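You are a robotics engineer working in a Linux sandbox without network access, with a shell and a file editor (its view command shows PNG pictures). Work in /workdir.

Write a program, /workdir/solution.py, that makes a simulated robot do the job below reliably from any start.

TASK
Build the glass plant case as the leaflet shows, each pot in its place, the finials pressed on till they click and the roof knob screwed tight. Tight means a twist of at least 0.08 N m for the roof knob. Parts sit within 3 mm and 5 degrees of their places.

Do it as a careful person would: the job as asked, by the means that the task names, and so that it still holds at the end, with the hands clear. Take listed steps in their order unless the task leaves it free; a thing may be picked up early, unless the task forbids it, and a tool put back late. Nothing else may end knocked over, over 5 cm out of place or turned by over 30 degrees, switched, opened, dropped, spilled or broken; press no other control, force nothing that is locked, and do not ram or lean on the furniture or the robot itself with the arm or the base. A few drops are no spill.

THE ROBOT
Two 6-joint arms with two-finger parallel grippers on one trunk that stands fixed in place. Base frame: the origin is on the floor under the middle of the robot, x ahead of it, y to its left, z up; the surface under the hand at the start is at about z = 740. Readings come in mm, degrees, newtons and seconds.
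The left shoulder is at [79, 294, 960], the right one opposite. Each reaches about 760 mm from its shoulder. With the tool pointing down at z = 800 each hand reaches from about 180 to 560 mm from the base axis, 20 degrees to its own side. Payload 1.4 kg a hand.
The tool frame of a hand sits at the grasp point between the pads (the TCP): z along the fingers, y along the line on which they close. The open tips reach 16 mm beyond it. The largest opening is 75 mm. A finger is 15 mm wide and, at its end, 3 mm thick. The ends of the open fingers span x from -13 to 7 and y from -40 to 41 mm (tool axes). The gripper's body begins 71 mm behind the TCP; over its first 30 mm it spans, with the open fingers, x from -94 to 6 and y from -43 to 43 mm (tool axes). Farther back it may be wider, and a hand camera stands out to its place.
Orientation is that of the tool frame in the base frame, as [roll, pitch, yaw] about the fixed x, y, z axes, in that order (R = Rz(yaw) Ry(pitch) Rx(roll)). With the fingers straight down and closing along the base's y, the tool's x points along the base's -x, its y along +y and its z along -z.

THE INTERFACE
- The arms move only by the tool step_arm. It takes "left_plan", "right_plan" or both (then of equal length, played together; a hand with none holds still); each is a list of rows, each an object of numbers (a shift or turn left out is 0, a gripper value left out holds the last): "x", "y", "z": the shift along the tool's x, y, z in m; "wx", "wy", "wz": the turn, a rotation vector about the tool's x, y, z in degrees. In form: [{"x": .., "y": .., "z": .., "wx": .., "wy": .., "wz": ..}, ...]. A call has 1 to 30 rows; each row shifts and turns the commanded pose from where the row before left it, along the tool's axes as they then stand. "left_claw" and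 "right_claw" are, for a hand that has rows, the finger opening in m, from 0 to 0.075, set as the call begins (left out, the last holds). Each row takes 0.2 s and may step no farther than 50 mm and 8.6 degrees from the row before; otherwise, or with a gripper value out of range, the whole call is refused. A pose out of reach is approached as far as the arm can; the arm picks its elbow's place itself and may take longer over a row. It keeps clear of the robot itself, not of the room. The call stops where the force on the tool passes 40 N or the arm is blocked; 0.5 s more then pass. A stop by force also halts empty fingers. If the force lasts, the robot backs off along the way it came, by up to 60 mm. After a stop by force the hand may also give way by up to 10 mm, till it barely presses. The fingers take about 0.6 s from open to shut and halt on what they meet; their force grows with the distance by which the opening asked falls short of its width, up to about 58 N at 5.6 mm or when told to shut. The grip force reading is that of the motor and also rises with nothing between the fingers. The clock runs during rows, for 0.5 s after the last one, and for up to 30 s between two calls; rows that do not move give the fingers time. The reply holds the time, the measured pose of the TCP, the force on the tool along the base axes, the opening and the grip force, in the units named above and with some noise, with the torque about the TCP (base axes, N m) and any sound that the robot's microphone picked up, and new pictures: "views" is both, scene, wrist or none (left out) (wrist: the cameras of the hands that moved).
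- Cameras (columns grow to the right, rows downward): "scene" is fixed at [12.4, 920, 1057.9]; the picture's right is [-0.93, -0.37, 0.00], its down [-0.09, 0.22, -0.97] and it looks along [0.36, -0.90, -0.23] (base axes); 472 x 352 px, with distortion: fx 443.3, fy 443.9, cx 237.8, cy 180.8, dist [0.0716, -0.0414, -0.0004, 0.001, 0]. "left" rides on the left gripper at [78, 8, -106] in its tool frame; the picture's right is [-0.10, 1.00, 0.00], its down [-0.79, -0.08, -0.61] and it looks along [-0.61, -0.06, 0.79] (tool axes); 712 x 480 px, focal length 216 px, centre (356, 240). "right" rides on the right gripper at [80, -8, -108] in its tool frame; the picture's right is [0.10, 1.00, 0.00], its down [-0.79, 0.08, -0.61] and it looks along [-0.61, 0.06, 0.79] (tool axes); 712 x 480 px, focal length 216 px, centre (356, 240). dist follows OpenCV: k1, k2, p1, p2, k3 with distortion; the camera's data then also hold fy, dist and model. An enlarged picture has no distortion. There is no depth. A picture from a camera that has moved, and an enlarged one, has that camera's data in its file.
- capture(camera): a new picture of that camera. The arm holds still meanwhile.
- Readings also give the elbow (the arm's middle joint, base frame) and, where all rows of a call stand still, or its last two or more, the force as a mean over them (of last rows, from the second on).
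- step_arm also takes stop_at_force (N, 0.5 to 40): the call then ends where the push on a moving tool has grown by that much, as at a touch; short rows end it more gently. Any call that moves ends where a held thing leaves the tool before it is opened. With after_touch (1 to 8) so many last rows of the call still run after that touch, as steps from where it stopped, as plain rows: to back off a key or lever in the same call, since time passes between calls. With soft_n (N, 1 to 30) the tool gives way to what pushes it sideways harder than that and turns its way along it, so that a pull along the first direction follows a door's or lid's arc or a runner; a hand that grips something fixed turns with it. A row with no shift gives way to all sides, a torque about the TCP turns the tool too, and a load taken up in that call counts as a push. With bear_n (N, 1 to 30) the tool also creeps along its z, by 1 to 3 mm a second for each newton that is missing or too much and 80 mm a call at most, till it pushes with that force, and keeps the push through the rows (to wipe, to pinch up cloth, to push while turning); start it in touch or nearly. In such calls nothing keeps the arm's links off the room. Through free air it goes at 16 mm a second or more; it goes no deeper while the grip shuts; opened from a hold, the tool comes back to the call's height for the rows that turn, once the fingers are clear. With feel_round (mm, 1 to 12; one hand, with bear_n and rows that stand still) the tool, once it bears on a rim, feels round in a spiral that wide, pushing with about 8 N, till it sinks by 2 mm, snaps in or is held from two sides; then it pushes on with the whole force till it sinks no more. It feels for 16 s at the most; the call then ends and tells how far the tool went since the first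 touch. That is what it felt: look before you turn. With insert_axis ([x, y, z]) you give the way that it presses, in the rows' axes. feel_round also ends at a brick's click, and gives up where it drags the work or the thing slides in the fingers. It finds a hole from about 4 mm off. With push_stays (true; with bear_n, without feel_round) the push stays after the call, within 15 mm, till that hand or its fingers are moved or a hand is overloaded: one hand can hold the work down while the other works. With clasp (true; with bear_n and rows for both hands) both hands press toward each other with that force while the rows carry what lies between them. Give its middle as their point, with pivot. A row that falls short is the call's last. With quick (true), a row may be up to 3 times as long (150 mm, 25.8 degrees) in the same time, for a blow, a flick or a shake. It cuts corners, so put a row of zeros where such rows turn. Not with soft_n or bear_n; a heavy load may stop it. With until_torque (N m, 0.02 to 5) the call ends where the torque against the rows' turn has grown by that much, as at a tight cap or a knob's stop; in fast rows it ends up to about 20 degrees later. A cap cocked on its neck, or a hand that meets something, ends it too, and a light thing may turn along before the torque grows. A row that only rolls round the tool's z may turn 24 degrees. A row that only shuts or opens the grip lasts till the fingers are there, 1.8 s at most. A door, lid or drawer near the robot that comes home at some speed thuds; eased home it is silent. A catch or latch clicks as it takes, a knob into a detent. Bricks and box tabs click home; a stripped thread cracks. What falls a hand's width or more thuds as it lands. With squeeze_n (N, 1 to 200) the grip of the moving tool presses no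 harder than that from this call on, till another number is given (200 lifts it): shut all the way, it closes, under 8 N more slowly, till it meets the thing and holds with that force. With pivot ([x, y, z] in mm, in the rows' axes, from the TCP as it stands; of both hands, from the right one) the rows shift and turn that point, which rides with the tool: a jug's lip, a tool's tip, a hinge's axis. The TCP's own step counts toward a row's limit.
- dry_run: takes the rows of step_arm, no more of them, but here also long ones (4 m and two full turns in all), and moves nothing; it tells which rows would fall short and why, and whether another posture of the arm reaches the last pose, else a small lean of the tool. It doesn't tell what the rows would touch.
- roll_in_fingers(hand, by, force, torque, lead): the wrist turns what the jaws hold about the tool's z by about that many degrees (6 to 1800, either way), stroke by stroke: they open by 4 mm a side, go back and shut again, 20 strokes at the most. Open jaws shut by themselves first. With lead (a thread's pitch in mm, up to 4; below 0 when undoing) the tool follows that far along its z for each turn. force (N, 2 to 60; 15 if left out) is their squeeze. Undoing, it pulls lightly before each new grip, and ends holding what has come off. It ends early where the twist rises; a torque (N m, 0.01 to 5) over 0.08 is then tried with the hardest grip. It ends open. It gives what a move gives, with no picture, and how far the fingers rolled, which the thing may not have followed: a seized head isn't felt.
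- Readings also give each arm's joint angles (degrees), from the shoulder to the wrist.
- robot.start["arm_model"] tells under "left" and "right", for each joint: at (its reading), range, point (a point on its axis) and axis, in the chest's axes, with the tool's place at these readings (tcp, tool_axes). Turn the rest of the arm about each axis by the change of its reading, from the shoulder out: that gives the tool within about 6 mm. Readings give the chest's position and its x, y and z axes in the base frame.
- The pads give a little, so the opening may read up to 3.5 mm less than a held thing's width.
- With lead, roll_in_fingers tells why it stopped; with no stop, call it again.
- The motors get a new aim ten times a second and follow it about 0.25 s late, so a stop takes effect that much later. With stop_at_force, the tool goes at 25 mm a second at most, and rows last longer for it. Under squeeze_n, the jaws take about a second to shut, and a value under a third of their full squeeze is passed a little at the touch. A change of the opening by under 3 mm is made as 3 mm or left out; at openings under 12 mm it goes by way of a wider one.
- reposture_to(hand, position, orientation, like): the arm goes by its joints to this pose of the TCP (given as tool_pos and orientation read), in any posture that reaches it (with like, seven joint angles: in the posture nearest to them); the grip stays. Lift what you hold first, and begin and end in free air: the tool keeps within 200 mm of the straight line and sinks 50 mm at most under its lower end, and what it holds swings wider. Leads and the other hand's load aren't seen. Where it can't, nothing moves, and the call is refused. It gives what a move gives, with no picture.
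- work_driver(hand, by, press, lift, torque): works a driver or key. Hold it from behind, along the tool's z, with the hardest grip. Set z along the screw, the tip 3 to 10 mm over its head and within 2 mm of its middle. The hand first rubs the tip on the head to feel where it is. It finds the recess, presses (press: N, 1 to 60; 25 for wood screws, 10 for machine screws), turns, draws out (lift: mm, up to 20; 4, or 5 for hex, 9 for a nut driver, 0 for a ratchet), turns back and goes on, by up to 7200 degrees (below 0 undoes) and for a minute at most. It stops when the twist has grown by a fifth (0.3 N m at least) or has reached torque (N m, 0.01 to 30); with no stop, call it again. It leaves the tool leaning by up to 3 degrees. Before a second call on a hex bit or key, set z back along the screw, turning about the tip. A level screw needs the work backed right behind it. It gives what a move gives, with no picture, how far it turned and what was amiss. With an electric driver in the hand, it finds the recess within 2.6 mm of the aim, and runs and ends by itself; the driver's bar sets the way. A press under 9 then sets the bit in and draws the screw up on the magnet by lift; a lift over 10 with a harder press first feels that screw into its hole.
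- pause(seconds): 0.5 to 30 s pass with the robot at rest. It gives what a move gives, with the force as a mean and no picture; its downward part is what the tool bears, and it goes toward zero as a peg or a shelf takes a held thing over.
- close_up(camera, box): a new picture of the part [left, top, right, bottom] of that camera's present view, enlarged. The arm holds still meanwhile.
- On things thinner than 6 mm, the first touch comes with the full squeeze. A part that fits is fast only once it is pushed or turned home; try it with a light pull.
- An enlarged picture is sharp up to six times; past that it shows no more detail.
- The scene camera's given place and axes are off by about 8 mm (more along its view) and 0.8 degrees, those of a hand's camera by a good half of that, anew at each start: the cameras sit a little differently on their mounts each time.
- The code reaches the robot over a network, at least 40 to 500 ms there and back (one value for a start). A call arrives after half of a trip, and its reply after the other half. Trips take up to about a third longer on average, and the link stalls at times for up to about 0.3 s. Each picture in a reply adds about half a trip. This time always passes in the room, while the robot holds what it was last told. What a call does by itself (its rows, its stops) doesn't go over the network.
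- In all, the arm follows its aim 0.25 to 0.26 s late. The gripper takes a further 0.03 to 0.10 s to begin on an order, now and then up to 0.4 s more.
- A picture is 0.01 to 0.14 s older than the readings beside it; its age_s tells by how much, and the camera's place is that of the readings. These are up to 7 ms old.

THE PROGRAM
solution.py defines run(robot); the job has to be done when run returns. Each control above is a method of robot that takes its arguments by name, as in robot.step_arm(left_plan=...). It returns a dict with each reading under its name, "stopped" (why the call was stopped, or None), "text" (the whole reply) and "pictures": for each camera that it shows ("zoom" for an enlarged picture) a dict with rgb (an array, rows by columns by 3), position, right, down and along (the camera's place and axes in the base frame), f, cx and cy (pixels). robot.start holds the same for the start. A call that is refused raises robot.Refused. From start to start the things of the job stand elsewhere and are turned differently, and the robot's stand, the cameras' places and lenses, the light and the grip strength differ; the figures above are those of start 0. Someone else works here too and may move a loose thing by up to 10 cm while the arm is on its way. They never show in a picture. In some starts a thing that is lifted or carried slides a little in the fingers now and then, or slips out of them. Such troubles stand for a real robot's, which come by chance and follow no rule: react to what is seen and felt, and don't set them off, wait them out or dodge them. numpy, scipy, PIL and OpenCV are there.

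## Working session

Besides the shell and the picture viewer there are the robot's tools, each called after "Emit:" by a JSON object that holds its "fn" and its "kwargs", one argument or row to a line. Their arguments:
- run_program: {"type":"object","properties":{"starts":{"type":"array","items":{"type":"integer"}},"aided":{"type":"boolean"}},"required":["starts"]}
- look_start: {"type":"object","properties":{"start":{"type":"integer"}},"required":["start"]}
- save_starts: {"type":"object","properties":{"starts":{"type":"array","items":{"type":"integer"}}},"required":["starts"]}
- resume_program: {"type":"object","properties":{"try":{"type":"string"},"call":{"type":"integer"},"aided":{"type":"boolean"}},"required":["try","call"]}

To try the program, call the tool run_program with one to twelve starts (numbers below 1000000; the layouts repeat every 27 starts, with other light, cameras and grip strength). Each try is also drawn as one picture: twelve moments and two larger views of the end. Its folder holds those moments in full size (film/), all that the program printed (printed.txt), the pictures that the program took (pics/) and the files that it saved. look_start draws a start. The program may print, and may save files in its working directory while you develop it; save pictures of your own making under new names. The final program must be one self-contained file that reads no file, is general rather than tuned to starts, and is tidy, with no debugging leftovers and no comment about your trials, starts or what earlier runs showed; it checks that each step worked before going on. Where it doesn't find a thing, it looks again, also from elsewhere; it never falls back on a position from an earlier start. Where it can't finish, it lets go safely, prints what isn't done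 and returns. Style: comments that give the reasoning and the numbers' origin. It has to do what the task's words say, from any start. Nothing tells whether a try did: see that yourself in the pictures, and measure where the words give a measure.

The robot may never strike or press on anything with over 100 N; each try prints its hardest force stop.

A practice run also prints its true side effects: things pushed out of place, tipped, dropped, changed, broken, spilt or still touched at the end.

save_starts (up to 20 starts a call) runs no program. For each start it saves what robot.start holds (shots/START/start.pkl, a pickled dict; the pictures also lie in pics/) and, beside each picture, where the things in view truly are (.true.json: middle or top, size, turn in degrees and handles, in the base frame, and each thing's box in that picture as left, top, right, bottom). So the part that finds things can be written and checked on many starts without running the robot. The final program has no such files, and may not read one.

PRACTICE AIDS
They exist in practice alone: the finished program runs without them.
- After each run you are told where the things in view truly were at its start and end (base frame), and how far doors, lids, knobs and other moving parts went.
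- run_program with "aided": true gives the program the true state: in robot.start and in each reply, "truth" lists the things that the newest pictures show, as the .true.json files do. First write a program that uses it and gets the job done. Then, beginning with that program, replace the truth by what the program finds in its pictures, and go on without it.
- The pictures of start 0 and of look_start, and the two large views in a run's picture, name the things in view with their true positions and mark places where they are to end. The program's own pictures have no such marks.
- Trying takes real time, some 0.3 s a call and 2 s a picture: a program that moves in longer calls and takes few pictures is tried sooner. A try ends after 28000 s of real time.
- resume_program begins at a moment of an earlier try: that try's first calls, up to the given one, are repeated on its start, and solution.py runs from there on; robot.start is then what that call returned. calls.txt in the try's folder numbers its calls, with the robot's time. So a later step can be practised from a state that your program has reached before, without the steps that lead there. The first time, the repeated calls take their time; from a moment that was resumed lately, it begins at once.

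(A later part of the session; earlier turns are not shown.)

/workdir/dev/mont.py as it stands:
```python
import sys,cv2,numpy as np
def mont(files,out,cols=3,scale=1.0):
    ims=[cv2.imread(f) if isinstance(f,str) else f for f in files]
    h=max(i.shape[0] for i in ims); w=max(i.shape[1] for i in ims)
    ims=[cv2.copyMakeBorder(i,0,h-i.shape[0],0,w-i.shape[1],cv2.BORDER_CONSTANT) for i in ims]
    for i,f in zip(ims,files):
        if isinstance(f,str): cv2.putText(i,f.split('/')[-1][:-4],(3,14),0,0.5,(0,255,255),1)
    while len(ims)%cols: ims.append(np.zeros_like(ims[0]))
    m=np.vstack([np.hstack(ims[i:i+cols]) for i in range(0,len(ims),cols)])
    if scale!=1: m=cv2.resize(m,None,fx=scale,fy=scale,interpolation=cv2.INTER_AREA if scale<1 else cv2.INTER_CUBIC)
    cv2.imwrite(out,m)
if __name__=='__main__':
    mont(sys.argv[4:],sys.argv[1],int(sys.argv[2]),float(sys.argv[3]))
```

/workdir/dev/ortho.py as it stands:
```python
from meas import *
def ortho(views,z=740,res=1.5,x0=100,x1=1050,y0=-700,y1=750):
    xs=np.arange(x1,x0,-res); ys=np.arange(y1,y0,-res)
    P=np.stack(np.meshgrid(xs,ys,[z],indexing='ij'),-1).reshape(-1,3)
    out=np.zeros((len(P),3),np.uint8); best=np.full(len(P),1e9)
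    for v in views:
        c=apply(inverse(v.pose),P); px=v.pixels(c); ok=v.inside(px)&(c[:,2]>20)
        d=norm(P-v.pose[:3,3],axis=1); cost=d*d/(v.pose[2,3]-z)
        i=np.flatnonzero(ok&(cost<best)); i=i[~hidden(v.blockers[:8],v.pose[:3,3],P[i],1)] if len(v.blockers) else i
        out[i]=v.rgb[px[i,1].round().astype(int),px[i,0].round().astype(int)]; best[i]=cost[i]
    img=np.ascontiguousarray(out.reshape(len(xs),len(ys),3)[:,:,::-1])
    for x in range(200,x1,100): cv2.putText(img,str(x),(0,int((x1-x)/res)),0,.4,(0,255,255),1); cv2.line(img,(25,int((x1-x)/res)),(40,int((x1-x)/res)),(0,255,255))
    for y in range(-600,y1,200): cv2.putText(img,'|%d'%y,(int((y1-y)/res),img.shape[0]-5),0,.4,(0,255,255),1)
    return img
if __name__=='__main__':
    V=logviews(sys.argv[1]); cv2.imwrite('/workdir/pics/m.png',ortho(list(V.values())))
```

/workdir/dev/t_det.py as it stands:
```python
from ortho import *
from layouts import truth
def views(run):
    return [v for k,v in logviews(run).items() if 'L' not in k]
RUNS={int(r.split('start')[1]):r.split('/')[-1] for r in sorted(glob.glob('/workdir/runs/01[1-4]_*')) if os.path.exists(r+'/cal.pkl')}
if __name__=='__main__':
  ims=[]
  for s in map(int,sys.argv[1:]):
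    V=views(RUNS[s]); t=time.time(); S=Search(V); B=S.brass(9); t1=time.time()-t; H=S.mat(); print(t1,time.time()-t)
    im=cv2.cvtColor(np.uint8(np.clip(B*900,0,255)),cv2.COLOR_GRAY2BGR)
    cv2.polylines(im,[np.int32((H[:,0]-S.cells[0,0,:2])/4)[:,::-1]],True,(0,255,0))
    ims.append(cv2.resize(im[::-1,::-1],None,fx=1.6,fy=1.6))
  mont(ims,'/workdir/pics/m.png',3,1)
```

```bash
cd /workdir && cat dev/src/42_search.py dev/src/45_calib.py dev/src/50_arm.py
```

```text
def plan_edges(parts):
    """Sparse edges for the coarse search, from pairs of a shape and its pose: what shows from
    above, at a few heights only."""
    edges = np.vstack([moved_edges(T, shape.edges_from(place_of(inverse(T), (0, 0, 600))))
                       for shape, T in parts])
    edges[:, 2] = 6 * np.round(edges[:, 2] / 6)
    return thinned(edges[np.isin(edges[:, 2], thinned(np.sort(edges[:, 2]), 9))], 70)


def outline_colours(shape, T, view):
    """The colours just inside and just outside the outline of a turned shape."""
    eye = place_of(inverse(T), view.eye)
    edges = shape.turned.outline(eye)
    inwards = unit(np.cross(edges[:, 3:], edges[:, :3] - eye))
    inwards *= np.sign((inwards * (shape.middle - edges[:, :3])).sum(1, keepdims=True))
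    return [view.colours(apply(T, edges[:, :3] + depth * inwards))[1] for depth in (2.0, -3.0)]


class Search:
    """Maps of a part of the table, made from some views, in which things are looked for."""

    CELL = 4.0

    def __init__(self, views, slack=5.0, middle=(470, 40), half=(370, 680)):
        self.views, self.slack = views, slack
        steps = [np.arange(m - h, m + h, self.CELL) for m, h in zip(middle, half)]
        self.cells = np.stack(np.meshgrid(*steps, [TABLE], indexing="ij"), -1)[:, :, 0]
        self.size = self.cells.shape[:2]
        self.level, self.edge_map = functools.cache(self.level), functools.cache(self.edge_map)

    def level(self, z):
        """For each view, the cells that it shows at this height, and where it shows them."""
        out = []
        for view in self.views:
            cells = self.cells.reshape(-1, 3) + (0, 0, z)
            shown = np.flatnonzero(view.shows(cells))
            points = apply(inverse(view.pose), cells[shown]).astype(np.float32)
            allowed = np.maximum(self.slack * view.f / norm(points, axis=1), 1.8)
            out.append((view, shown, points, view.pixels(points), allowed))
        return out

    def edge_map(self, z, heading, slope):
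        """For each cell, how near to it the views show an edge of this height and direction."""
        total = np.full(np.prod(self.size), 0.02, np.float32)  # an unseen cell counts a little
        weight = np.full(len(total), 0.1, np.float32)
        for view, shown, points, pixels, allowed in self.level(z):
            along = (turn(Z_AXIS, heading) @ turn(Y_AXIS, -slope))[:3, 0] @ view.pose[:3, :3]
            across = along[:2] * points[:, 2:] - points[:, :2] * along[2]
            total[shown] += np.maximum(1 - (view.edge_distance(pixels, across) / allowed) ** 2, 0)
            weight[shown] += 1
        return (total / weight).reshape(self.size)

    def places(self, edges, yaws, count, liking=1.0):
        """The best few distinct poses on the table for a set of edges."""
        peaks, step = [], 180 / DIRECTIONS
        for yaw in yaws:
            score = np.zeros(self.size, np.float32)
            for x, y, z, *along in moved_edges(turn(Z_AXIS, yaw), edges):
                dx, dy, dz = np.multiply(along, -1 if along[2] < 0 else 1)
                slope = 30 * round(np.degrees(np.arcsin(min(dz, 1))) / 30)
                heading = step * round(np.degrees(np.arctan2(dy, dx)) / step)
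                heading = 0 if slope == 90 else heading % (360 if slope else 180)
                (i0, i1), (j0, j1) = ((max(k, 0), n + min(k, 0)) for k, n in
                                      zip((round(x / self.CELL), round(y / self.CELL)), self.size))
                if i0 < i1 and j0 < j1:
                    rows, columns = (slice(n - b, n - a) for n, a, b in zip(self.size, (i0, j0), (i1, j1)))
                    score[rows, columns] += self.edge_map(round(z), heading, slope)[i0:i1, j0:j1]
            score *= liking
            score[score < cv2.dilate(score, np.ones((7, 7)))] = 0
            for index in np.argpartition(-score, count, axis=None)[:count]:
                peaks.append((score.flat[index], *self.cells.reshape(-1, 3)[index, :2], yaw))
        chosen = []
        for score, x, y, yaw in sorted(peaks, reverse=True):
            alike = (np.hypot(x - a, y - b) < 12 and abs(wrapped(yaw - c)) < 20 for a, b, c in chosen)
            if score > 0 and len(chosen) < count and not any(alike):
                chosen.append((x, y, yaw))
        return [flat_pose(x, y, TABLE, yaw) for x, y, yaw in chosen]

    def colour_maps(self, z):
        """For each view, the colour of each cell at this height; NaN where it isn't shown."""
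        maps = np.full((len(self.views), np.prod(self.size), 3), np.nan, np.float32)
        for colours, view in zip(maps, self.views):
            shown, found = view.colours(self.cells.reshape(-1, 3) + (0, 0, z))
            colours[shown] = found
        return maps.reshape(-1, *self.size, 3)

    def brass(self, z):
        """How much yellower than its surroundings each cell is at this height."""
        maps = self.colour_maps(z)
        yellow = np.minimum(maps[..., 0], 1.25 * maps[..., 1]) - maps[..., 2]
        mean = np.nansum(yellow, 0) / np.maximum(np.isfinite(yellow).sum(0), 1)
        mean = mean.astype(np.float32)
        # Opening with a square wider than a finial or the knob leaves only their surroundings.
        around = cv2.morphologyEx(mean, cv2.MORPH_OPEN, np.ones((11, 11)))
        return cv2.GaussianBlur(mean - around, (0, 0), 1.0)

    def mat(self):
        """The outline of the work mat, whose colour is the commonest on the table."""
        maps = self.colour_maps(0)
        middle = (np.abs(self.cells[..., :2] - (480, 50)) < (170, 350)).all(-1)
        plain = np.zeros(self.size, np.uint8)
        for colours in maps:
            if np.isfinite(colours[middle]).sum() > 6000:
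                plain |= norm(colours - np.nanmedian(colours[middle], 0), axis=-1) < 0.03
        _, labels, stats, _ = cv2.connectedComponentsWithStats(cv2.erode(plain, np.ones((3, 3))))
        largest = 1 + stats[1:, cv2.CC_STAT_AREA].argmax()
        return cv2.convexHull(self.cells[labels == largest][:, :2].astype(np.float32))


class Calibration:
    """Fits both arms' errors to all that their cameras have seen of things at rest on the table."""

    def __init__(self, models):
        self.models = models
        self.sightings = {hand: [] for hand in models}
        self.fingers = {hand: [] for hand in models}
        self.resting = {}  # one entry for each time a thing lay still: (x, y, z, yaw)

    @staticmethod
    def whitener(fit, floor):
        """Turns a miss of the fitted pose into units of its doubt."""
        doubt = np.linalg.inv(fit.information + 1e-4 * np.eye(6)) + floor @ floor.T
        return np.linalg.inv(np.linalg.cholesky(doubt))

    def add_fingers(self, hand, view, fit):
        floor = np.diag([0.1, 0.1, 0.1, 0.1, 0.1, 0.1])
        self.fingers[hand].append((inverse(view.pose) @ fit.pose, self.whitener(fit, floor)))

    def add_sighting(self, hand, q, load, view, fit, rest, z):
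        # The model leaves about half a millimetre and 0.15 degrees unexplained at the tool.
        tool = self.models[hand].true_pose(q, load)
        floor = doubt_about(fit.pose, tool, [0.5, 0.5, 0.5, 0.15, 0.15, 0.15])
        self.resting.setdefault(rest, np.array([*fit.pose[:2, 3], z, yaw_of(fit.pose)]))
        self.sightings[hand].append((q, load, inverse(view.pose) @ fit.pose,
                                     self.whitener(fit, floor), rest))

    def misses(self, hand, errors, places, rests):
        model = self.models[hand]
        model.errors = errors
        out = [errors / model.SPREAD]
        for seen, whitener in self.fingers[hand]:
            out.append(whitener @ to_vector(model.mount() @ seen))
        if self.sightings[hand]:
            q, load, seen, whiteners, rest = zip(*self.sightings[hand])
            lying = flat_pose(*places[[rests.index(r) for r in rest]].T)
            found = model.true_pose(np.array(q), np.array(load)) @ model.mount() @ np.array(seen)
            miss = (np.array(whiteners) @ to_vector(inverse(found) @ lying)[..., None])[..., 0]
            # A sighting that disagrees with the rest (a false fit, a thing that moved) fades out.
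            out.append((miss / (1 + (miss ** 2).sum(1, keepdims=True) / 25) ** 0.35).ravel())
        return np.concatenate(out)

    def solve(self):
        hands, rests = list(self.models), list(self.resting)
        places = np.reshape([self.resting[r] for r in rests], (-1, 4))
        size = len(ArmModel.SPREAD)

        def misses(x):
            places[:, [0, 1, 3]] = x[2 * size:].reshape(-1, 3)
            return np.concatenate([self.misses(hand, x[i * size:(i + 1) * size], places, rests)
                                   for i, hand in enumerate(hands)])

        start = np.concatenate([self.models[hand].errors for hand in hands]
                               + [places[:, [0, 1, 3]].ravel()])
        result = least_squares(misses, start, x_scale="jac", ftol=1e-3, max_nfev=12)
        misses(result.x)
        self.resting = dict(zip(rests, places))


# ---------------------------------------------------------------------------------------------
# Moving and looking with one arm
# ---------------------------------------------------------------------------------------------

def camera_pose(picture):
    T = shift(*picture["position"])
    axes = np.array([picture["right"], picture["down"], picture["along"]]).T
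    T[:3, :3] = Rotation.from_matrix(axes).as_matrix()
    return T


class Arm:
    """Poses given to and by this class are true poses; joint angles are readings."""

    def __init__(self, robot, hand):
        self.robot, self.hand = robot, hand
        self.side = 1 if hand == "left" else -1
        self.kin = Kinematics(robot.start["arm_model"][hand], np.array(robot.start["chest position"]))
        self.note(robot.start)
        mount = inverse(self.kin.forward(self.q)) @ camera_pose(robot.start["pictures"][hand])
        self.model = ArmModel(self.kin, mount)
        self.aim = self.kin.forward(self.q)  # the commanded pose, in the readings' terms
        self.load = 0.0
        self.parked = False

    def note(self, reply):
        read = shift(*reply[self.hand + "_tool_pos"])
        read[:3, :3] = Rotation.from_euler("xyz", reply[self.hand + "_orientation"], degrees=True).as_matrix()
        self.q = self.kin.joints_for(read)
        self.width = reply[self.hand + "_width"]
        self.force = np.array(reply[self.hand + "_ft_force"])
        self.reply = reply

    @property
    def pose(self):
        return self.model.true_pose(self.q, self.load)

    def joints_for(self, T):
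        return self.model.joints_for(T, self.load)

    def play(self, rows, opening=None, **options):
        """Sends rows of (shift in mm, turn in degrees). Says whether the robot stopped them."""
        keys = ("x", "y", "z", "wx", "wy", "wz")
        plan = [dict(zip(keys, map(float, np.multiply(row, [1e-3] * 3 + [1] * 3)))) for row in rows]
        if opening is not None:
            options[self.hand + "_claw"] = float(np.clip(opening, 0, 75)) / 1000
        for first in range(0, len(plan), 30):
            self.note(self.robot.step_arm(**{self.hand + "_plan": plan[first:first + 30]}, **options))
            if self.reply["stopped"]:
                self.aim = self.kin.forward(self.q)
                return True
        self.aim = functools.reduce(np.matmul, from_vector(rows), self.aim)
        return False

    def follow(self, postures, stride=40.0, **options):
        """Passes through these postures, at up to `stride` mm a row, easing in and out."""
        corners = np.vstack([self.kin.joints_for(self.aim), postures])
        fine = np.vstack([np.linspace(a, b, 12, endpoint=False) for a, b in zip(corners, corners[1:])]
                         + [corners[-1:]])
        poses = self.kin.forward(fine)
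        distance, angle = gap(poses[:-1], poses[1:])
        way = np.r_[0, np.cumsum(np.maximum(distance, 5.5 * angle))] / stride
        count = int(np.ceil(way[-1] + 1.0)) if way[-1] > 0.3 else 1
        speeds = np.minimum(np.minimum(np.arange(count), np.arange(count)[::-1]) / 2 + 0.5, 1)
        marks = np.r_[0, np.cumsum(speeds)] / speeds.sum() * way[-1]
        poses = self.kin.forward(np.transpose([np.interp(marks, way, joint) for joint in fine.T]))
        return self.play([*to_vector(inverse(poses[:-1]) @ poses[1:]), np.zeros(6)], **options)

    @property
    def aimed(self):
        """Where the tool would be if nothing held it back."""
        return self.model.true_pose(self.kin.joints_for(self.aim), self.load)

    def slide(self, goal, stride=25.0, **options):
        """Moves the command straight to the goal."""
        parts = np.linspace(0, 1, 2 + int(gap(self.aimed, goal)[0] / 12))[1:]
        return self.follow(self.joints_for(between(self.aimed, goal, parts)), stride, **options)

    def settle(self, goal, point=(0, 0, 0), within=0.6):
        """Brings a point of the tool frame to where it is at the goal. The joints stick and then
        slip by about a millimetre, so each correction takes only part of the miss."""
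        for _ in range(5):
            miss = place_of(goal, point) - place_of(self.pose, point)
            if norm(miss * [1, 1, 0.6]) < within:
                break
            self.slide(shift(*(0.7 * miss)) @ self.aimed)

    def set_fingers(self, opening, **options):
        self.play([np.zeros(6)], opening, **options)

    def view(self, point=None, radius=0.0, blockers=()):
        """A new picture: whole, or enlarged to `radius` mm round a point."""
        if point is None:
            picture = self.robot.capture(camera=self.hand)["pictures"][self.hand]
        else:
            whole = self.robot.start["pictures"][self.hand]
            size = np.array(whole["rgb"].shape[1::-1], float)
            seen = place_of(inverse(self.pose @ self.model.mount()), point)
            depth = max(seen[2], 30)
            half = size / 2 * np.clip(2 * radius * whole["f"] / depth / size[1], 1 / 6, 1)
            middle = np.clip(seen[:2] / depth * whole["f"] + size / 2, half, size - half)
            corners = [float(c) for c in (*(middle - half), *(middle + half))]
            picture = self.robot.close_up(camera=self.hand, box=corners)["pictures"]["zoom"]
        self.q = self.kin.joints_for(camera_pose(picture) @ inverse(self.model.given_mount))
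        own = hand_solids(self.width) @ inverse(self.pose)
        return View(picture, self.pose @ self.model.mount(), [*own, *blockers])
```

```bash
cd /workdir && cat dev/src/60_bench.py dev/src/65_survey.py; cat dev/t_det2.py; cat dev/xcommon.py dev/x3.py
```

```text
# ---------------------------------------------------------------------------------------------
# What stands on the table, and how the arms get about without touching it
# ---------------------------------------------------------------------------------------------

class Trouble(Exception):
    """A step did not work out."""


class Thing:
    """A part or a holder. Its pose is kept relative to `base`: a holder, the plinth or an arm."""

    def __init__(self, name, shape, pose, base=None):
        self.name, self.shape = name, shape
        self.put(pose, base)

    def put(self, pose, base=None):
        self.base = base
        self.local = inverse(base.pose) @ pose if base else pose

    @property
    def pose(self):
        return self.base.pose @ self.local if self.base else self.local

    @property
    def middle(self):
        return place_of(self.pose, self.shape.middle)


def pointing(point, heading=0.0, tilt=0.0, side=0.0, back=0.0):
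    """The tool, `back` mm short of a point: upright with its camera behind it as seen along the
    heading, then with its tips swung ahead by `tilt` and to the left by `side`."""
    return (shift(*point) @ turn(Z_AXIS, heading) @ turn(Y_AXIS, np.negative(tilt)) @ turn(X_AXIS, side)
            @ turn(Y_AXIS, 180) @ shift(z=np.negative(back)))


def combinations(*choices):
    return np.array(list(itertools.product(*choices)), float).T


class Bench:
    # The table, and the platform that carries the arms.
    FIXED = [box(0, 2000, -2000, 2000, 0, TABLE), box(-300, 176, -420, 420, 780, 850),
             block(55, 55, 850, 1010, 68, 300), block(55, 55, 850, 1010, 68, -300)]

    def __init__(self, robot):
        self.arms = [Arm(robot, "left"), Arm(robot, "right")]
        self.things = []
        self.unseen = []  # room that is kept out of until it has been looked at

    def carried(self, arm):
        return next((thing for thing in self.things if thing.base is arm), None)

    def solids(self, without=()):
        things = [thing for thing in self.things if thing not in without]
        return np.concatenate([np.array(self.FIXED + self.unseen)]
                              + [thing.shape.solids @ inverse(thing.pose) for thing in things])

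    def blockers(self, without=()):
        """The solids that may hide one thing behind another."""
        things = [thing for thing in self.things if thing not in without]
        return np.concatenate([np.zeros((0, PLANES, 4))]
                              + [thing.shape.opaque @ inverse(thing.pose) for thing in things])

    def clearance(self, arm, q, width, solids, load=None):
        """For each posture, the least room between these solids and the hand, the forearm and a
        load (points in the tool frame), or between the hand and its own upper arm."""
        q = np.reshape(q, (-1, 6))
        spheres = hand_spheres(round(width), tuple(arm.model.given_mount[:3, 3]))
        if load is not None:
            spheres = np.vstack([spheres, np.c_[load, np.zeros(len(load))]])
        centres = apply(arm.model.true_pose(q), spheres[:, :3])
        links = arm.kin.links(q)
        shoulder, elbow, fourth = (place_of(links[j], arm.kin.points[j])[:, None] for j in (1, 2, 3))
        forearm = fourth + np.linspace(0, 0.7, 4)[:, None] * (elbow - fourth)
        along = np.clip(((centres - shoulder) * unit(elbow - shoulder)).sum(-1, keepdims=True), 0, 264)
        own = norm(centres - shoulder - along * unit(elbow - shoulder), axis=-1) - 42
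        room = np.minimum(depth_outside(solids, centres), own) - spheres[:, 3]
        return np.minimum(room.min(1), depth_outside(solids, forearm).min(1) - 42)

    def route(self, arm, goal):
        """Postures that lead to the goal with room to spare, or None."""
        held = self.carried(arm)
        solids = self.solids([held])
        load = apply(held.local, held.shape.hull) if held else None
        ends = self.clearance(arm, [arm.q, goal], arm.width, solids, load)

        def lifted(q, degrees):
            # Leaning the shoulder back raises the wrist at any reach; the hand keeps its pitch.
            return np.clip(q + degrees * np.array([0, -1, 0, 1, 0, 0]), *(arm.kin.limits + [3, -3]).T)

        ways = [[lifted(arm.q, a), lifted(goal, b)] for a, b in itertools.product(range(0, 45, 6), repeat=2)]
        rng = np.random.default_rng(0)
        for first, last in ways * 3:
            # Turning the hand while it is drawn in or stretched out gets it round things that it
            # can't pass over.
            aside = rng.uniform(-1, 1, 6) * [10, 0, 25, 25, 15, 15]
            middle = first + rng.uniform(0, 1, 6) * (last - first) + aside
            ways.append([first, lifted(middle, rng.uniform(0, 20)), last])
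        ways = [np.array([arm.q, *way, goal]) for way in ways]
        weights = np.array([7, 7, 6, 4, 4, 2.5])  # about how many mm the hand moves per degree
        best, best_spare = None, -np.inf
        for way in sorted(ways, key=lambda way: norm(np.diff(way, axis=0) * weights, axis=1).sum()):
            marks = np.r_[0, np.cumsum(norm(np.diff(way, axis=0) * weights, axis=1))]
            at = np.linspace(0, marks[-1], 2 + int(marks[-1] / 20))
            q = np.transpose([np.interp(at, marks, joint) for joint in way.T])
            # A moving arm cuts corners by a centimetre, so the room must grow away from the ends.
            wanted = np.minimum(np.minimum(ends[0] + 0.06 * at, ends[1] + 0.06 * at[::-1]), 16) - 1
            spare = (self.clearance(arm, q, arm.width, solids, load) - wanted).min()
            if spare >= 0:
                return way[1:]
            if spare > best_spare:
                best, best_spare = way[1:], spare
        return best if best_spare > -6 else None

    def park(self, arm):
        """Out to its own side, where the other arm never comes."""
        self.go(arm, arm.joints_for(pointing((225, 510 * arm.side, 1010), 50 * arm.side)))
        arm.parked = True

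    def go(self, arm, *goals):
        ways = (self.route(arm, q) for q in goals[:6])
        way = next((way for way in ways if way is not None), None)
        if way is None:
            raise Trouble("no free way for the %s arm" % arm.hand)
        arm.parked = False
        if arm.follow(way, 32 if self.carried(arm) else 45):
            raise Trouble("the %s arm was stopped: %s" % (arm.hand, arm.reply["stopped"]))
        arm.aim = arm.kin.forward(arm.q)

    def travel(self, arm, *choices):
        """Goes to the first of these tool poses that there is a way to."""
        for other in self.arms:
            if other is not arm and not other.parked:
                self.park(other)
        self.go(arm, *arm.joints_for(np.array(choices)))

    def viewpoints(self, arm, point, distance):
        """Tool poses that the arm can take with a point about this far off in the clear part of
        its camera's view, with a cost for each."""
        heading = np.degrees(np.arctan2(*(point[:2] - arm.kin.base)[::-1]))
        turned, tilt, side, back = combinations(range(-90, 91, 30), range(-15, 61, 15), (-25, 0, 25),
                                                np.array([1, 1.35, 1.8]) * (distance - 120))
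        # The point is put 20 degrees off the fingers' line, where they hide least.
        tools = (pointing(point, heading, tilt, side) @ turn(Z_AXIS, -turned)
                 @ shift(0.36 * (back + 108) - 80, 0, -back))
        q = arm.joints_for(tools)
        keep = np.flatnonzero(arm.kin.slack(q) > 4)
        keep = keep[self.clearance(arm, q[keep], arm.width, self.solids([self.carried(arm)])) > 20]
        eyes = place_of(tools[keep], arm.model.given_mount[:3, 3]) - point
        slant = np.degrees(np.arccos(unit(eyes)[:, 2]))
        return tools[keep], norm(eyes, axis=1) / distance + (slant / 60) ** 2


# ---------------------------------------------------------------------------------------------
# Finding the things
# ---------------------------------------------------------------------------------------------

def rings(*sizes):
    """Level rectangles (half x, half y, z) as sparse edges for the coarse search."""
    return np.vstack([rectangle(*size, step=14) for size in sizes])


PLINTH_TOP = rings((98, 73, 24), (71.2, 46.1, 24))


def levelled(T, z=TABLE):
    return flat_pose(T[0, 3], T[1, 3], z, yaw_of(T))


class Survey(Bench):
    def __init__(self, robot):
        super().__init__(robot)
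        self.calibration = Calibration({arm.hand: arm.model for arm in self.arms})
        self.plinth = None

    def sight_fingers(self, arm):
        """The fingers are a known shape at a known place in the tool frame: they tell how the
        camera truly sits."""
        for opening in (25, 75):
            arm.set_fingers(opening)
            picture = arm.robot.close_up(camera=arm.hand, box=[236, 160, 476, 322])["pictures"]["zoom"]
            view = View(picture, arm.model.mount())
            doubt = doubt_about(np.eye(4), view.pose, ArmModel.SPREAD[ArmModel.MOUNT])
            fit = fit_pose(finger_shape(arm.width), np.eye(4), doubt, [view])
            if fit.good():
                self.calibration.add_fingers(arm.hand, view, fit)
        self.calibration.solve()

    def first_sight(self, arm):
        """Finds the plinth while the arm's readings may still be 6 degrees off."""
        for y, tilt in ((40, 12), (130, 25), (-60, 12), (220, 15), (-30, 30)):
            self.travel(arm, pointing((310, y + 30 * arm.side, 990), -25 * arm.side, tilt))
            view = arm.view()
            guesses = likely_places(PLINTH_TOP, [view], 9, 20, range(0, 180, 5))
            fits = [fit_pose(PLINTH, T, self.doubt(arm, T, 4, 6), [view]) for T in guesses]
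            for fit in sorted(fits, key=lambda fit: -fit.share):
                if not fit.good(0.6, 200):
                    continue
                # The top frame has nearly the same outline, only lower.
                T = levelled(fit.pose)
                if fit.share > fit_pose(FRAME, T, self.doubt(arm, T, 8, 6), [view]).share:
                    return view, fit
        raise Trouble("the plinth was not found")

    @staticmethod
    def doubt(arm, T, slid, unsure=1.0):
        """How a thing on the table may be off: slid by so many mm, and seen through an arm whose
        pose is good to about `unsure` mm and 0.4 times as many degrees."""
        upright = shift(*T[:3, 3])
        return np.hstack([doubt_about(T, upright, [slid, slid, 0, 0, 0, 0.7 * slid]),
                          doubt_about(T, arm.pose, unsure * np.array([1, 1, 1, 0.4, 0.4, 0.4]))])

    def calibrate(self, arm):
        """Looks at the plinth from postures as unlike as may be, and fits the arm's errors."""
        self.sight_fingers(arm)
        view, fit = self.first_sight(arm)
        if self.plinth is None:
            self.plinth = Thing("plinth", PLINTH, levelled(fit.pose))
            self.things.append(self.plinth)
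        elif abs(wrapped(yaw_of(fit.pose) - yaw_of(self.plinth.pose))) > 90:
            fit.pose = fit.pose @ turn(Z_AXIS, 180)
            flip = np.diag([-1, -1, 1, -1, -1, 1])
            fit.information = flip @ fit.information @ flip
        used = []
        for unsure in (3, 2, 1.5, 1, 1, 0):
            if fit.good(0.55, 100):
                self.calibration.add_sighting(arm.hand, arm.q, 0, view, fit, "plinth", TABLE)
                self.calibration.solve()
                self.plinth.put(flat_pose(*self.calibration.resting["plinth"]))
            used.append(arm.q)
            if not unsure:
                break
            tools, cost = self.viewpoints(arm, self.plinth.middle, 290)
            unlike = norm((arm.joints_for(tools)[:, None] - used) * [1, 1, 1, 1, 1.5, 0.6], axis=2).min(1)
            self.travel(arm, *tools[np.argsort(cost - unlike / 40)])
            view = arm.view(self.plinth.middle, 125)
            fit = fit_pose(PLINTH, self.plinth.pose, self.doubt(arm, self.plinth.pose, 1, unsure), [view])
from t_det import *
def doubt(view,T,slid,unsure=1.0,spun=None):
    return np.hstack([doubt_about(T,shift(*T[:3,3]),[slid,slid,0,0,0,0.7*slid if spun is None else spun]),doubt_about(T,view.pose,unsure*np.array([1,1,1,.3,.3,.3]))])
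def confirm(V,shape,T,spun):
    worth=[len(visible_edges(shape,T,v))*(v.f/norm(v.eye-T[:3,3]))**1.5 for v in V]
    fits=[fit_pose(shape,T,doubt(V[i],T,4,1.3,spun),[V[i]]) for i in np.argsort(worth)[::-1][:2] if worth[i]>0]
    for f,i in zip(fits,np.argsort(worth)[::-1]): f.view=V[i]
    if not fits: return 0,T,[]
    return np.mean([max(0,f.share*min(1,f.count/20)-0.008*f.surprise**2) for f in fits]),fits[0].pose,fits
LYING=shift(-13,0,7.2)@turn(Y_AXIS,90)
I=np.eye(4); COL=[]
K=dict(rack=(RACK,I,[(p,shift(0,y,5)) for p,y in zip([SHORT_PANE]*2+[LONG_PANE]*2,(-54,-18,18,54))],360),stand=(STAND,I,[(POST,shift(x,0,5)) for x in (-69,-23,23,69)],180),
 easel=(EASEL,I,[],0),frame=(FRAME,I,[],180),roof=(ROOF,I,[],180),grid=(GRID,I,[],180),pot=(POT,I,[],1),knob=(KNOB,I,[],1),finial=(FINIAL,LYING,[],360))
if __name__=='__main__':
 for s in map(int,sys.argv[1:]):
    V=views(RUNS[s]); t=time.time(); S=Search(V); B=S.brass(9); H=S.mat()
    near=np.array([cv2.pointPolygonTest(H,(float(x),float(y)),True) for x,y,_ in S.cells.reshape(-1,3)]).reshape(S.size)>-75
    P=pickle.load(open(f'/workdir/runs/{RUNS[s]}/cal.pkl','rb'))['plinth']
    known=[(PLINTH,P)]; print('==',s,end=' ')
    for name,(shape,st,cont,per) in K.items():
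        E=plan_edges([(shape,st)]+cont)
        free=near&(depth_outside(np.concatenate([sh.solids@inverse(T) for sh,T in known]),S.cells+(0,0,12))>5)
        if name=='easel': free=free&(S.cells[...,0]>P[0,3]+70)&(S.cells[...,0]<H[:,0,0].min()+540)
        step=max(2,min(15,int(300/shape.radius)))
        yaws=range(0,per,step) if per else range(-30,31,2)
        n={'pot':8,'finial':14,'knob':5}.get(name,4)
        C=S.places(E,yaws,n,free*(np.clip(B,0,.15)+.02 if name in('finial','knob') else 1))
        bl=np.concatenate([sh.opaque@inverse(T) for sh,T in known]); R=[]
        for T in C:
            b2=np.concatenate([bl]+[sh.opaque@inverse(T@L) for sh,L in cont])
            sc,Tf,f=confirm([v.behind(b2) for v in V],shape,T@st,step); c=[np.median(x,0)[[0,2]] if len(x) else np.zeros(2) for x in outline_colours(shape,Tf,f[0].view)] if sc and name in('pot','finial','knob') else 0; Tf=Tf@inverse(st); R.append((sc,flat_pose(*Tf[:2,3],740,yaw_of(Tf)),c))
        order=sorted(range(len(R)),key=lambda i:-R[i][0]); out=[]
        for i in order:
            if all(norm(R[i][1][:2,3]-R[j][1][:2,3])>15 for j in out): out.append(i)
        m={'pot':4,'finial':4}.get(name,1)
        if name in('pot','finial','knob'): COL.append(f'{s} {name} '+' '.join('%d(%d,%d)'%(100*R[i][0],*(100*R[i][2][0])) for i in out[:m+1] if R[i][0]))
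        for i in out[:m]: known+=[(shape,R[i][1]@st)]+[(sh,R[i][1]@L) for sh,L in cont]
        print(name[:3],*['%d:%d'%(i,100*R[i][0]) for i in out[:m]],'|',*['%d'%(100*R[i][0]) for i in out[m:m+1]],end='  ')
    print(round(time.time()-t))
    im=ortho(V,res=2.2,x0=130,x1=850,y0=-640,y1=720)
    for sh,T in known:
        if sh in (POST,LONG_PANE,SHORT_PANE): continue
        p=apply(T,sh.hull); p=p[p[:,2]<780]
        for x,y,_ in p: cv2.circle(im,(int((720-y)/2.2),int((850-x)/2.2)),1,(255,0,255),-1)
        if sh is FINIAL: x,y,_=place_of(T,(0,0,45)); cv2.circle(im,(int((720-y)/2.2),int((850-x)/2.2)),2,(0,0,255),-1)
    cv2.putText(im,str(s),(60,20),0,.7,(0,0,255),2); cv2.imwrite(f'/workdir/pics/d{s}.png',im)
 print('\n'.join(sorted(COL,key=lambda l:l.split()[1])))

import pickle,time,os
np.set_printoptions(precision=2,suppress=True,linewidth=200)
DOWN=turn(Y_AXIS,180)
def tool(p,yaw=0,tilt=0,side=0): return shift(*p)@turn(Z_AXIS,yaw)@turn(Y_AXIS,-tilt)@turn(X_AXIS,side)@DOWN
G=flat_pose(328.9,-8.73,740,-92.02)@inverse(flat_pose(337,0,740,-90))
LOG=[]
def snap(arm,name,p=None,r=0):
    v=arm.view(p,r); LOG.append(dict(name=name,rgb=v.rgb,f=v.f,centre=v.centre,pose=v.pose,blockers=v.blockers,tool=arm.pose,width=arm.width)); return v
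def go(arm,T,**k):
    q=arm.joints_for(T); assert arm.kin.slack(q)>0,(q,T[:3,3]); return arm.follow([q],**k)
def run(robot):
    try: main(robot)
    finally: pickle.dump(LOG,open('log.pkl','wb'))
def main(robot):
    t=time.time()
    b=Survey(robot); b.unseen=[box(0,2000,-2000,2000,0,900),box(600,2000,-2000,2000,0,1100)]
    S=[];E=[];add=b.calibration.add_sighting
    def add2(hand,q,load,view,fit,rest,z):
        S.append(round(fit.share,2)); E.append(norm(to_vector(inverse(b.plinth.pose)@fit.pose)[:3]).round(1)); add(hand,q,load,view,fit,rest,z)
    b.calibration.add_sighting=add2
    poses={1:[(300,90,1000,-25,0),(370,90,1000,-25,30),(300,330,1000,0,0),(400,330,1010,0,30),(290,480,1000,20,10),(380,470,1010,0,30)],-1:[(300,-100,1000,25,0),(370,-120,1000,15,30),(300,-330,1000,0,0),(400,-290,1010,0,30),(290,-480,1000,-10,10),(380,-470,1010,0,30)]}
    for arm in b.arms:
        b.calibrate(arm); print(np.array(S),np.array(E),len(b.calibration.fingers[arm.hand])); S.clear(); E.clear()
        arm.set_fingers(0)
        for i,p in enumerate(poses[arm.side]):
            b.travel(arm,pointing(p[:3],p[3],p[4]))
            pic=robot.close_up(camera=arm.hand,box=[166,4,546,260])['pictures']['zoom']
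            arm.q=arm.kin.joints_for(camera_pose(pic)@inverse(arm.model.given_mount))
            LOG.append(dict(name=f'{arm.hand[0]}{i}',rgb=pic['rgb'],f=pic['f'],centre=np.array([pic['cx'],pic['cy']])-.5,q=arm.q,hand=arm.hand,width=arm.width))
        P=b.plinth.pose[:3,3]
        b.travel(arm,pointing((430,P[1]+80*arm.side,1020),-20*arm.side,50),pointing((400,P[1]+80*arm.side,1020),-20*arm.side,40))
        v=arm.view((P[0]+340,P[1]-30,850),170)
        LOG.append(dict(name=f'{arm.hand[0]}L',rgb=v.rgb,f=v.f,centre=v.centre,q=arm.q,hand=arm.hand,width=arm.width))
        arm.set_fingers(75)
    for e in LOG:
        m=b.arms[e['hand']=='right'].model; e['tool']=m.true_pose(e['q']); e['pose']=e['tool']@m.mount(); e['blockers']=hand_solids(e['width'])@inverse(e['tool'])
    pickle.dump(dict(errors=[a.model.errors for a in b.arms],plinth=b.plinth.pose,sightings=b.calibration.sightings,fingers=b.calibration.fingers,start={k:v for k,v in robot.start.items()}),open('cal.pkl','wb'))
    print(b.plinth.pose[:2,3],yaw_of(b.plinth.pose),time.time()-t)
```

```bash
cd /workdir; cat dev/lib.py dev/t_det.py dev/layouts.py dev/build.py; python3 dev/layouts.py | head -40
```

```text
import os,glob
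os.environ.setdefault('OMP_NUM_THREADS','1'); os.environ.setdefault('OPENBLAS_NUM_THREADS','1')
import pickle,sys,time
sys.path.insert(0,'/workdir/dev')
for f in sorted(glob.glob('/workdir/dev/src/[0-8]*.py')): exec(compile(open(f).read(),f,'exec'))
from mont import mont
np.set_printoptions(precision=2,suppress=True,linewidth=200)
from ortho import *
from layouts import truth
def views(run):
    return [v for k,v in logviews(run).items() if 'L' not in k]
RUNS={int(r.split('start')[1]):r.split('/')[-1] for r in sorted(glob.glob('/workdir/runs/01[1-4]_*')) if os.path.exists(r+'/cal.pkl')}
if __name__=='__main__':
  ims=[]
  for s in map(int,sys.argv[1:]):
    V=views(RUNS[s]); t=time.time(); S=Search(V); B=S.brass(9); t1=time.time()-t; H=S.mat(); print(t1,time.time()-t)
    im=cv2.cvtColor(np.uint8(np.clip(B*900,0,255)),cv2.COLOR_GRAY2BGR)
    cv2.polylines(im,[np.int32((H[:,0]-S.cells[0,0,:2])/4)[:,::-1]],True,(0,255,0))
    ims.append(cv2.resize(im[::-1,::-1],None,fx=1.6,fy=1.6))
  mont(ims,'/workdir/pics/m.png',3,1)
import json,glob,numpy as np
def truth(s):
    out={}
    for f in sorted(glob.glob(f'/workdir/shots/{s}/pics/*.true.json')):
        d=json.load(open(f)); d=d if isinstance(d,list) else d.get('things',d)
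        for t in d:
            key=(t['name'],tuple(np.round(t['centre'])))
            out[key]=t
    return list(out.values())
if __name__=='__main__':
    for s in range(27):
        T=truth(s); g=lambda n:[t for t in T if n in t['name']]
        f=lambda t:'%d,%d'%tuple(t['centre'][:2])
        ft=lambda t:f(t)+'/%d'%t['yaw']
        po=sorted(g('post'),key=lambda t:t['centre'][0]); pa=sorted(g('pane'),key=lambda t:t['centre'][0])
        print(s,'PL',*map(ft,g('plinth')),'GR',*map(ft,g('grid')),'FR',*map(ft,g('frame')),'RF',*map(ft,g('roof')),'PO',f(po[0]),ft(po[-1]),'PA',f(pa[0]),ft(pa[-1]),'pots',*map(f,g('thumb')))
"""python3 dev/build.py [extra files...] : concatenates dev/src/[0-8]*.py and the extras into solution.py"""
import glob,sys
files=sorted(glob.glob('/workdir/dev/src/[0-8]*.py'))+sys.argv[1:]
open('/workdir/solution.py','w').write(''.join(open(f).read() for f in files))
compile(open('/workdir/solution.py').read(),'solution.py','exec')
0 PL 496,80/24 GR 286,249/-98 FR 348,-180/-87 RF 576,-248/85 PO 348,-360 485,-368/-93 PA 379,348 486,338/-95 pots 206,394 338,504 442,477 279,395
1 PL 476,82/-86 GR 374,292/84 FR 372,-128/-90 RF 568,-125/88 PO 438,-280 565,-333/-113 PA 491,303 594,335/-73 pots 317,131 462,464 280,257 355,420
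2 PL 437,200/-90 GR 346,400/-54 FR 373,-6/-179 RF 561,-19/-116 PO 559,-174 696,-192/-97 PA 510,401 614,429/-75 pots 488,594 360,608 306,146 347,537
3 PL 337,0/-90 GR 256,202/117 FR 266,-230/-94 RF 432,-225/-90 PO 454,-349 589,-377/-102 PA 401,241 509,230/-96 pots 266,353 333,416 218,415 439,394
4 PL 537,69/-41 GR 377,344/21 FR 324,-92/-94 RF 523,-139/2 PO 456,-308 593,-318/-94 PA 531,361 638,350/-96 pots 645,505 361,463 324,181 429,549
5 PL 475,198/-102 GR 326,422/-81 FR 351,-11/173 RF 532,-17/-90 PO 372,-199 487,-276/-124 PA 520,424 627,439/-82 pots 294,140 420,555 432,439 523,571
6 PL 567,74/175 GR 310,321/-73 FR 371,-56/-90 RF 535,-118/-12 PO 394,-325 528,-291/-76 PA 433,413 541,409/-92 pots 352,145 418,161 455,579 348,533
7 PL 514,91/154 GR 388,336/29 FR 385,-169/-93 RF 604,-119/1 PO 347,-317 483,-340/-100 PA 541,363 649,363/-90 pots 434,455 281,501 332,192 381,521
8 PL 446,-45/29 GR 229,85/-54 FR 274,-323/-83 RF 455,-270/163 PO 355,-482 493,-475/-87 PA 405,191 513,180/-96 pots 403,363 244,250 333,304 236,392
9 PL 511,55/102 GR 400,341/89 FR 495,-184/-9 RF 680,-30/101 PO 505,-331 642,-320/-86 PA 505,274 610,299/-77 pots 340,114 559,530 374,491 695,307
10 PL 351,90/172 GR 360,279/89 FR 314,-139/-98 RF 489,-174/116 PO 426,-336 564,-334/-89 PA 470,327 576,305/-102 pots 262,314 393,440 312,505 271,390
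11 PL 296,63/-63 GR 210,346/103 FR 338,-184/106 RF 516,-20/70 PO 474,-234 610,-259/-100 PA 404,293 512,293/-90 pots 326,366 428,447 354,477 256,478
12 PL 518,95/-36 GR 531,540/105 FR 542,-143/93 RF 755,-252/-38 PO 451,-349 580,-299/-69 PA 577,349 681,318/-107 pots 349,275 426,321 421,390 372,498
13 PL 456,112/-1 GR 372,305/-82 FR 388,-132/-90 RF 538,-127/77 PO 396,-285 534,-272/-84 PA 550,295 658,294/-90 pots 300,425 496,382 311,116 576,514
14 PL 445,94/-96 GR 340,297/-90 FR 380,-145/-89 RF 383,-408/-8 PO 508,-305 646,-307/-91 PA 490,334 597,323/-96 pots 424,439 410,542 514,515 428,313
15 PL 422,-113/-96 GR 367,92/169 FR 379,-340/-95 RF 554,-313/94 PO 468,-485 606,-485/-90 PA 491,141 598,154/-83 pots 379,247 411,385 432,306 710,173
16 PL 365,-16/-89 GR 243,233/50 FR 271,-243/-90 RF 526,-112/87 PO 276,-426 410,-393/-76 PA 363,202 471,193/-95 pots 466,451 337,400 421,382 212,429
17 PL 360,42/-101 GR 264,245/-87 FR 345,-227/-91 RF 539,-137/91 PO 465,-279 603,-272/-87 PA 446,328 553,318/-95 pots 221,121 584,462 380,324 290,390
18 PL 450,93/-1 GR 309,262/-172 FR 324,-104/-98 RF 485,-154/-79 PO 322,-319 459,-336/-97 PA 433,301 541,291/-95 pots 295,124 292,365 355,475 527,491
19 PL 376,65/69 GR 325,307/54 FR 313,-223/-106 RF 499,-189/-87 PO 484,-322 622,-321/-90 PA 451,295 559,295/-90 pots 484,446 392,434 578,50 203,398
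20 PL 357,-69/-168 GR 273,131/-89 FR 252,-272/-92 RF 474,-257/11 PO 385,-392 519,-425/-104 PA 374,222 482,219/-92 pots 190,199 295,290 540,81 382,428
21 PL 516,116/-174 GR 329,233/-83 FR 387,-145/94 RF 580,-73/-140 PO 522,-321 650,-269/-68 PA 506,335 614,341/-87 pots 305,455 443,417 429,303 680,407
22 PL 378,136/-93 GR 548,156/173 FR 350,-122/-91 RF 561,-48/-113 PO 433,-303 570,-294/-86 PA 441,345 549,345/-90 pots 534,476 255,208 355,491 626,388
23 PL 464,-33/110 GR 218,67/108 FR 283,-303/-96 RF 432,-275/-90 PO 401,-394 539,-400/-92 PA 392,227 500,226/-90 pots 260,333 285,413 560,301 329,141
24 PL 406,56/-59 GR 276,268/-5 FR 350,-201/-6 RF 577,-198/129 PO 363,-341 497,-372/-103 PA 403,328 511,331/-88 pots 311,481 268,378 469,498 683,224
25 PL 387,150/-90 GR 300,430/-115 FR 314,-75/-1 RF 514,-57/122 PO 396,-203 534,-204/-91 PA 443,391 551,393/-89 pots 267,109 349,574 465,584 553,163
26 PL 506,123/-107 GR 326,381/-101 FR 375,-103/-89 RF 560,-70/-165 PO 495,-191 632,-185/-87 PA 447,349 552,374/-77 pots 326,217 520,526 372,517 751,390
```

View /workdir/start0/pics/000_scene.png

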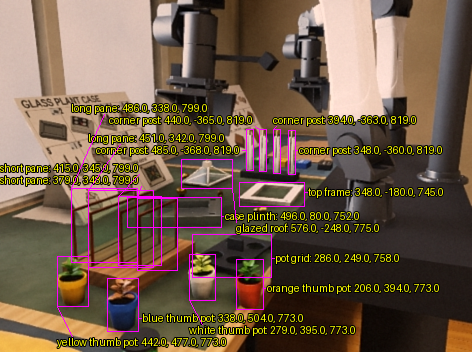

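```bash
cd /workdir && ls pics | head -80; ls runs; python3 dev/mont.py pics/m.png 3 1 pics/d0.png pics/d9.png pics/d12.png pics/d4.png pics/d8.png pics/d26.png; cat dev/meas.py | head -60; cat dev/ortho.py
```

```text
d0.png
d1.png
d10.png
d11.png
d12.png
d13.png
d14.png
d26.png
d3.png
d5.png
d6.png
d7.png
d8.png
d9.png
m.png
m1.png
m2.png
s3
003_start6
004_start4
005_start6
006_start3
007_start3
007_start30
008_start3
009_start3
010_start3
011_start12
011_start3
012_start26
012_start3
012_start9
013_start0
013_start1
013_start10
013_start11
013_start13
013_start14
013_start2
013_start4
013_start5
013_start6
013_start7
013_start8
from lib import *
def camT(p):
    C=shift(*p['position']); C[:3,:3]=Rotation.from_matrix(np.array([p['right'],p['down'],p['along']]).T).as_matrix(); return C
def readT(r,h):
    T=shift(*r[h+'_tool_pos']); T[:3,:3]=Rotation.from_euler('xyz',r[h+'_orientation'],degrees=True).as_matrix(); return T
def draw(view,items,scale=1):
    img=cv2.resize(view.rgb[:,:,::-1],None,fx=scale,fy=scale,interpolation=cv2.INTER_CUBIC)
    for shape,T in items:
        E=visible_edges(shape,T,view)
        if not len(E): continue
        px,n,_=edge_slopes(view,T,E); o,f=view.edge_offsets(px,n,2)
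        for (u,v),ok in zip((px+.5)*scale-.5,f&(abs(o)<1.1)): cv2.circle(img,(int(round(u*8)),int(round(v*8))),8,(255,0,255) if ok else (255,255,0),-1,cv2.LINE_AA,3)
    return img
def shape_ba(model,sh,free,obs,reaches=(8,5,3,2,2),sig=(2,2,2,.4,.4,.4),psig=3):
    """obs: list of [views,T,(doubt)] ; each has own 6-dof pose with prior"""
    sh=dict(sh); n=len(free); T0=[o[1].copy() for o in obs]
    for reach in reaches:
        S=model(**sh); H=np.eye(n+6*len(obs))*1e-9; g=np.zeros(len(H)); allm=[]
        H[:n,:n]+=np.eye(n)/psig**2
        Sp=[model(**{**sh,k:sh[k]+0.01}) for k in free]
        for j,o in enumerate(obs):
            T=o[1]; sl=slice(n+6*j,n+6*j+6)
            P=np.diag(1/np.array(o[2] if len(o)>2 else sig,float)**2); H[sl,sl]+=P; g[sl]+=P@to_vector(inverse(T0[j])@T)
            for v in o[0]:
                eye=place_of(inverse(T),v.pose[:3,3]); A=S.edges_from(eye); E=visible_edges(S,T,v)
                if not len(E): continue
                idx=np.array([np.argmin(abs(A-e).sum(1)) for e in E])
                px,nr,slope=edge_slopes(v,T,E); off,f=v.edge_offsets(px,nr,reach)
                J=np.zeros((len(E),len(H))); J[:,sl]=slope
                for k,S2 in enumerate(Sp):
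                    A2=S2.edges_from(eye)
                    if len(A2)==len(A): J[:,k]=(slope[:,:3]*(A2[idx,:3]-E[:,:3])).sum(1)/0.01
                w=f/(1+(off/(0.3*reach))**2); H+=J.T@(J*w[:,None]); g+=J.T@(w*-off); allm+=list(abs(off[f]))
        d=-np.linalg.solve(H,g)
        for k,x in zip(free,d): sh[k]+=x
        for j,o in enumerate(obs): o[1]=o[1]@from_vector(d[n+6*j:n+6*j+6])
    sd=np.sqrt(np.diag(np.linalg.inv(H)))
    print('med',round(np.median(allm),2),len(allm),' '.join(f'{k}={sh[k]:.2f}({s:.2f})' for k,s in zip(free,sd)))
    return sh
def logviews(run):
    out={}
    for e in pickle.load(open(f'/workdir/runs/{run}/log.pkl','rb')):
        v=View(dict(rgb=e['rgb'],f=e['f'],cx=e['centre'][0]+.5,cy=e['centre'][1]+.5),e['pose'],e['blockers']); v.tool=e['tool']; v.width=e['width']; out[e['name']]=v
    return out
from meas import *
def ortho(views,z=740,res=1.5,x0=100,x1=1050,y0=-700,y1=750):
    xs=np.arange(x1,x0,-res); ys=np.arange(y1,y0,-res)
    P=np.stack(np.meshgrid(xs,ys,[z],indexing='ij'),-1).reshape(-1,3)
    out=np.zeros((len(P),3),np.uint8); best=np.full(len(P),1e9)
    for v in views:
        c=apply(inverse(v.pose),P); px=v.pixels(c); ok=v.inside(px)&(c[:,2]>20)
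        d=norm(P-v.pose[:3,3],axis=1); cost=d*d/(v.pose[2,3]-z)
        i=np.flatnonzero(ok&(cost<best)); i=i[~hidden(v.blockers[:8],v.pose[:3,3],P[i],1)] if len(v.blockers) else i
        out[i]=v.rgb[px[i,1].round().astype(int),px[i,0].round().astype(int)]; best[i]=cost[i]
    img=np.ascontiguousarray(out.reshape(len(xs),len(ys),3)[:,:,::-1])
    for x in range(200,x1,100): cv2.putText(img,str(x),(0,int((x1-x)/res)),0,.4,(0,255,255),1); cv2.line(img,(25,int((x1-x)/res)),(40,int((x1-x)/res)),(0,255,255))
    for y in range(-600,y1,200): cv2.putText(img,'|%d'%y,(int((y1-y)/res),img.shape[0]-5),0,.4,(0,255,255),1)
    return img
if __name__=='__main__':
    V=logviews(sys.argv[1]); cv2.imwrite('/workdir/pics/m.png',ortho(list(V.values())))[ WARN:0@0.022] global loadsave.cpp:275 findDecoder imread_('pics/d4.png'): can't open/read file: check file path/integrity
Traceback (most recent call last):
  File "/workdir/dev/mont.py", line 13, in <module>
    mont(sys.argv[4:],sys.argv[1],int(sys.argv[2]),float(sys.argv[3]))
    ~~~~^^^^^^^^^^^^^^^^^^^^^^^^^^^^^^^^^^^^^^^^^^^^^^^^^^^^^^^^^^^^^^
  File "/workdir/dev/mont.py", line 4, in mont
    h=max(i.shape[0] for i in ims); w=max(i.shape[1] for i in ims)
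  File "/workdir/dev/mont.py", line 4, in <genexpr>
    h=max(i.shape[0] for i in ims); w=max(i.shape[1] for i in ims)
          ^^^^^^^
AttributeError: 'NoneType' object has no attribute 'shape'
```

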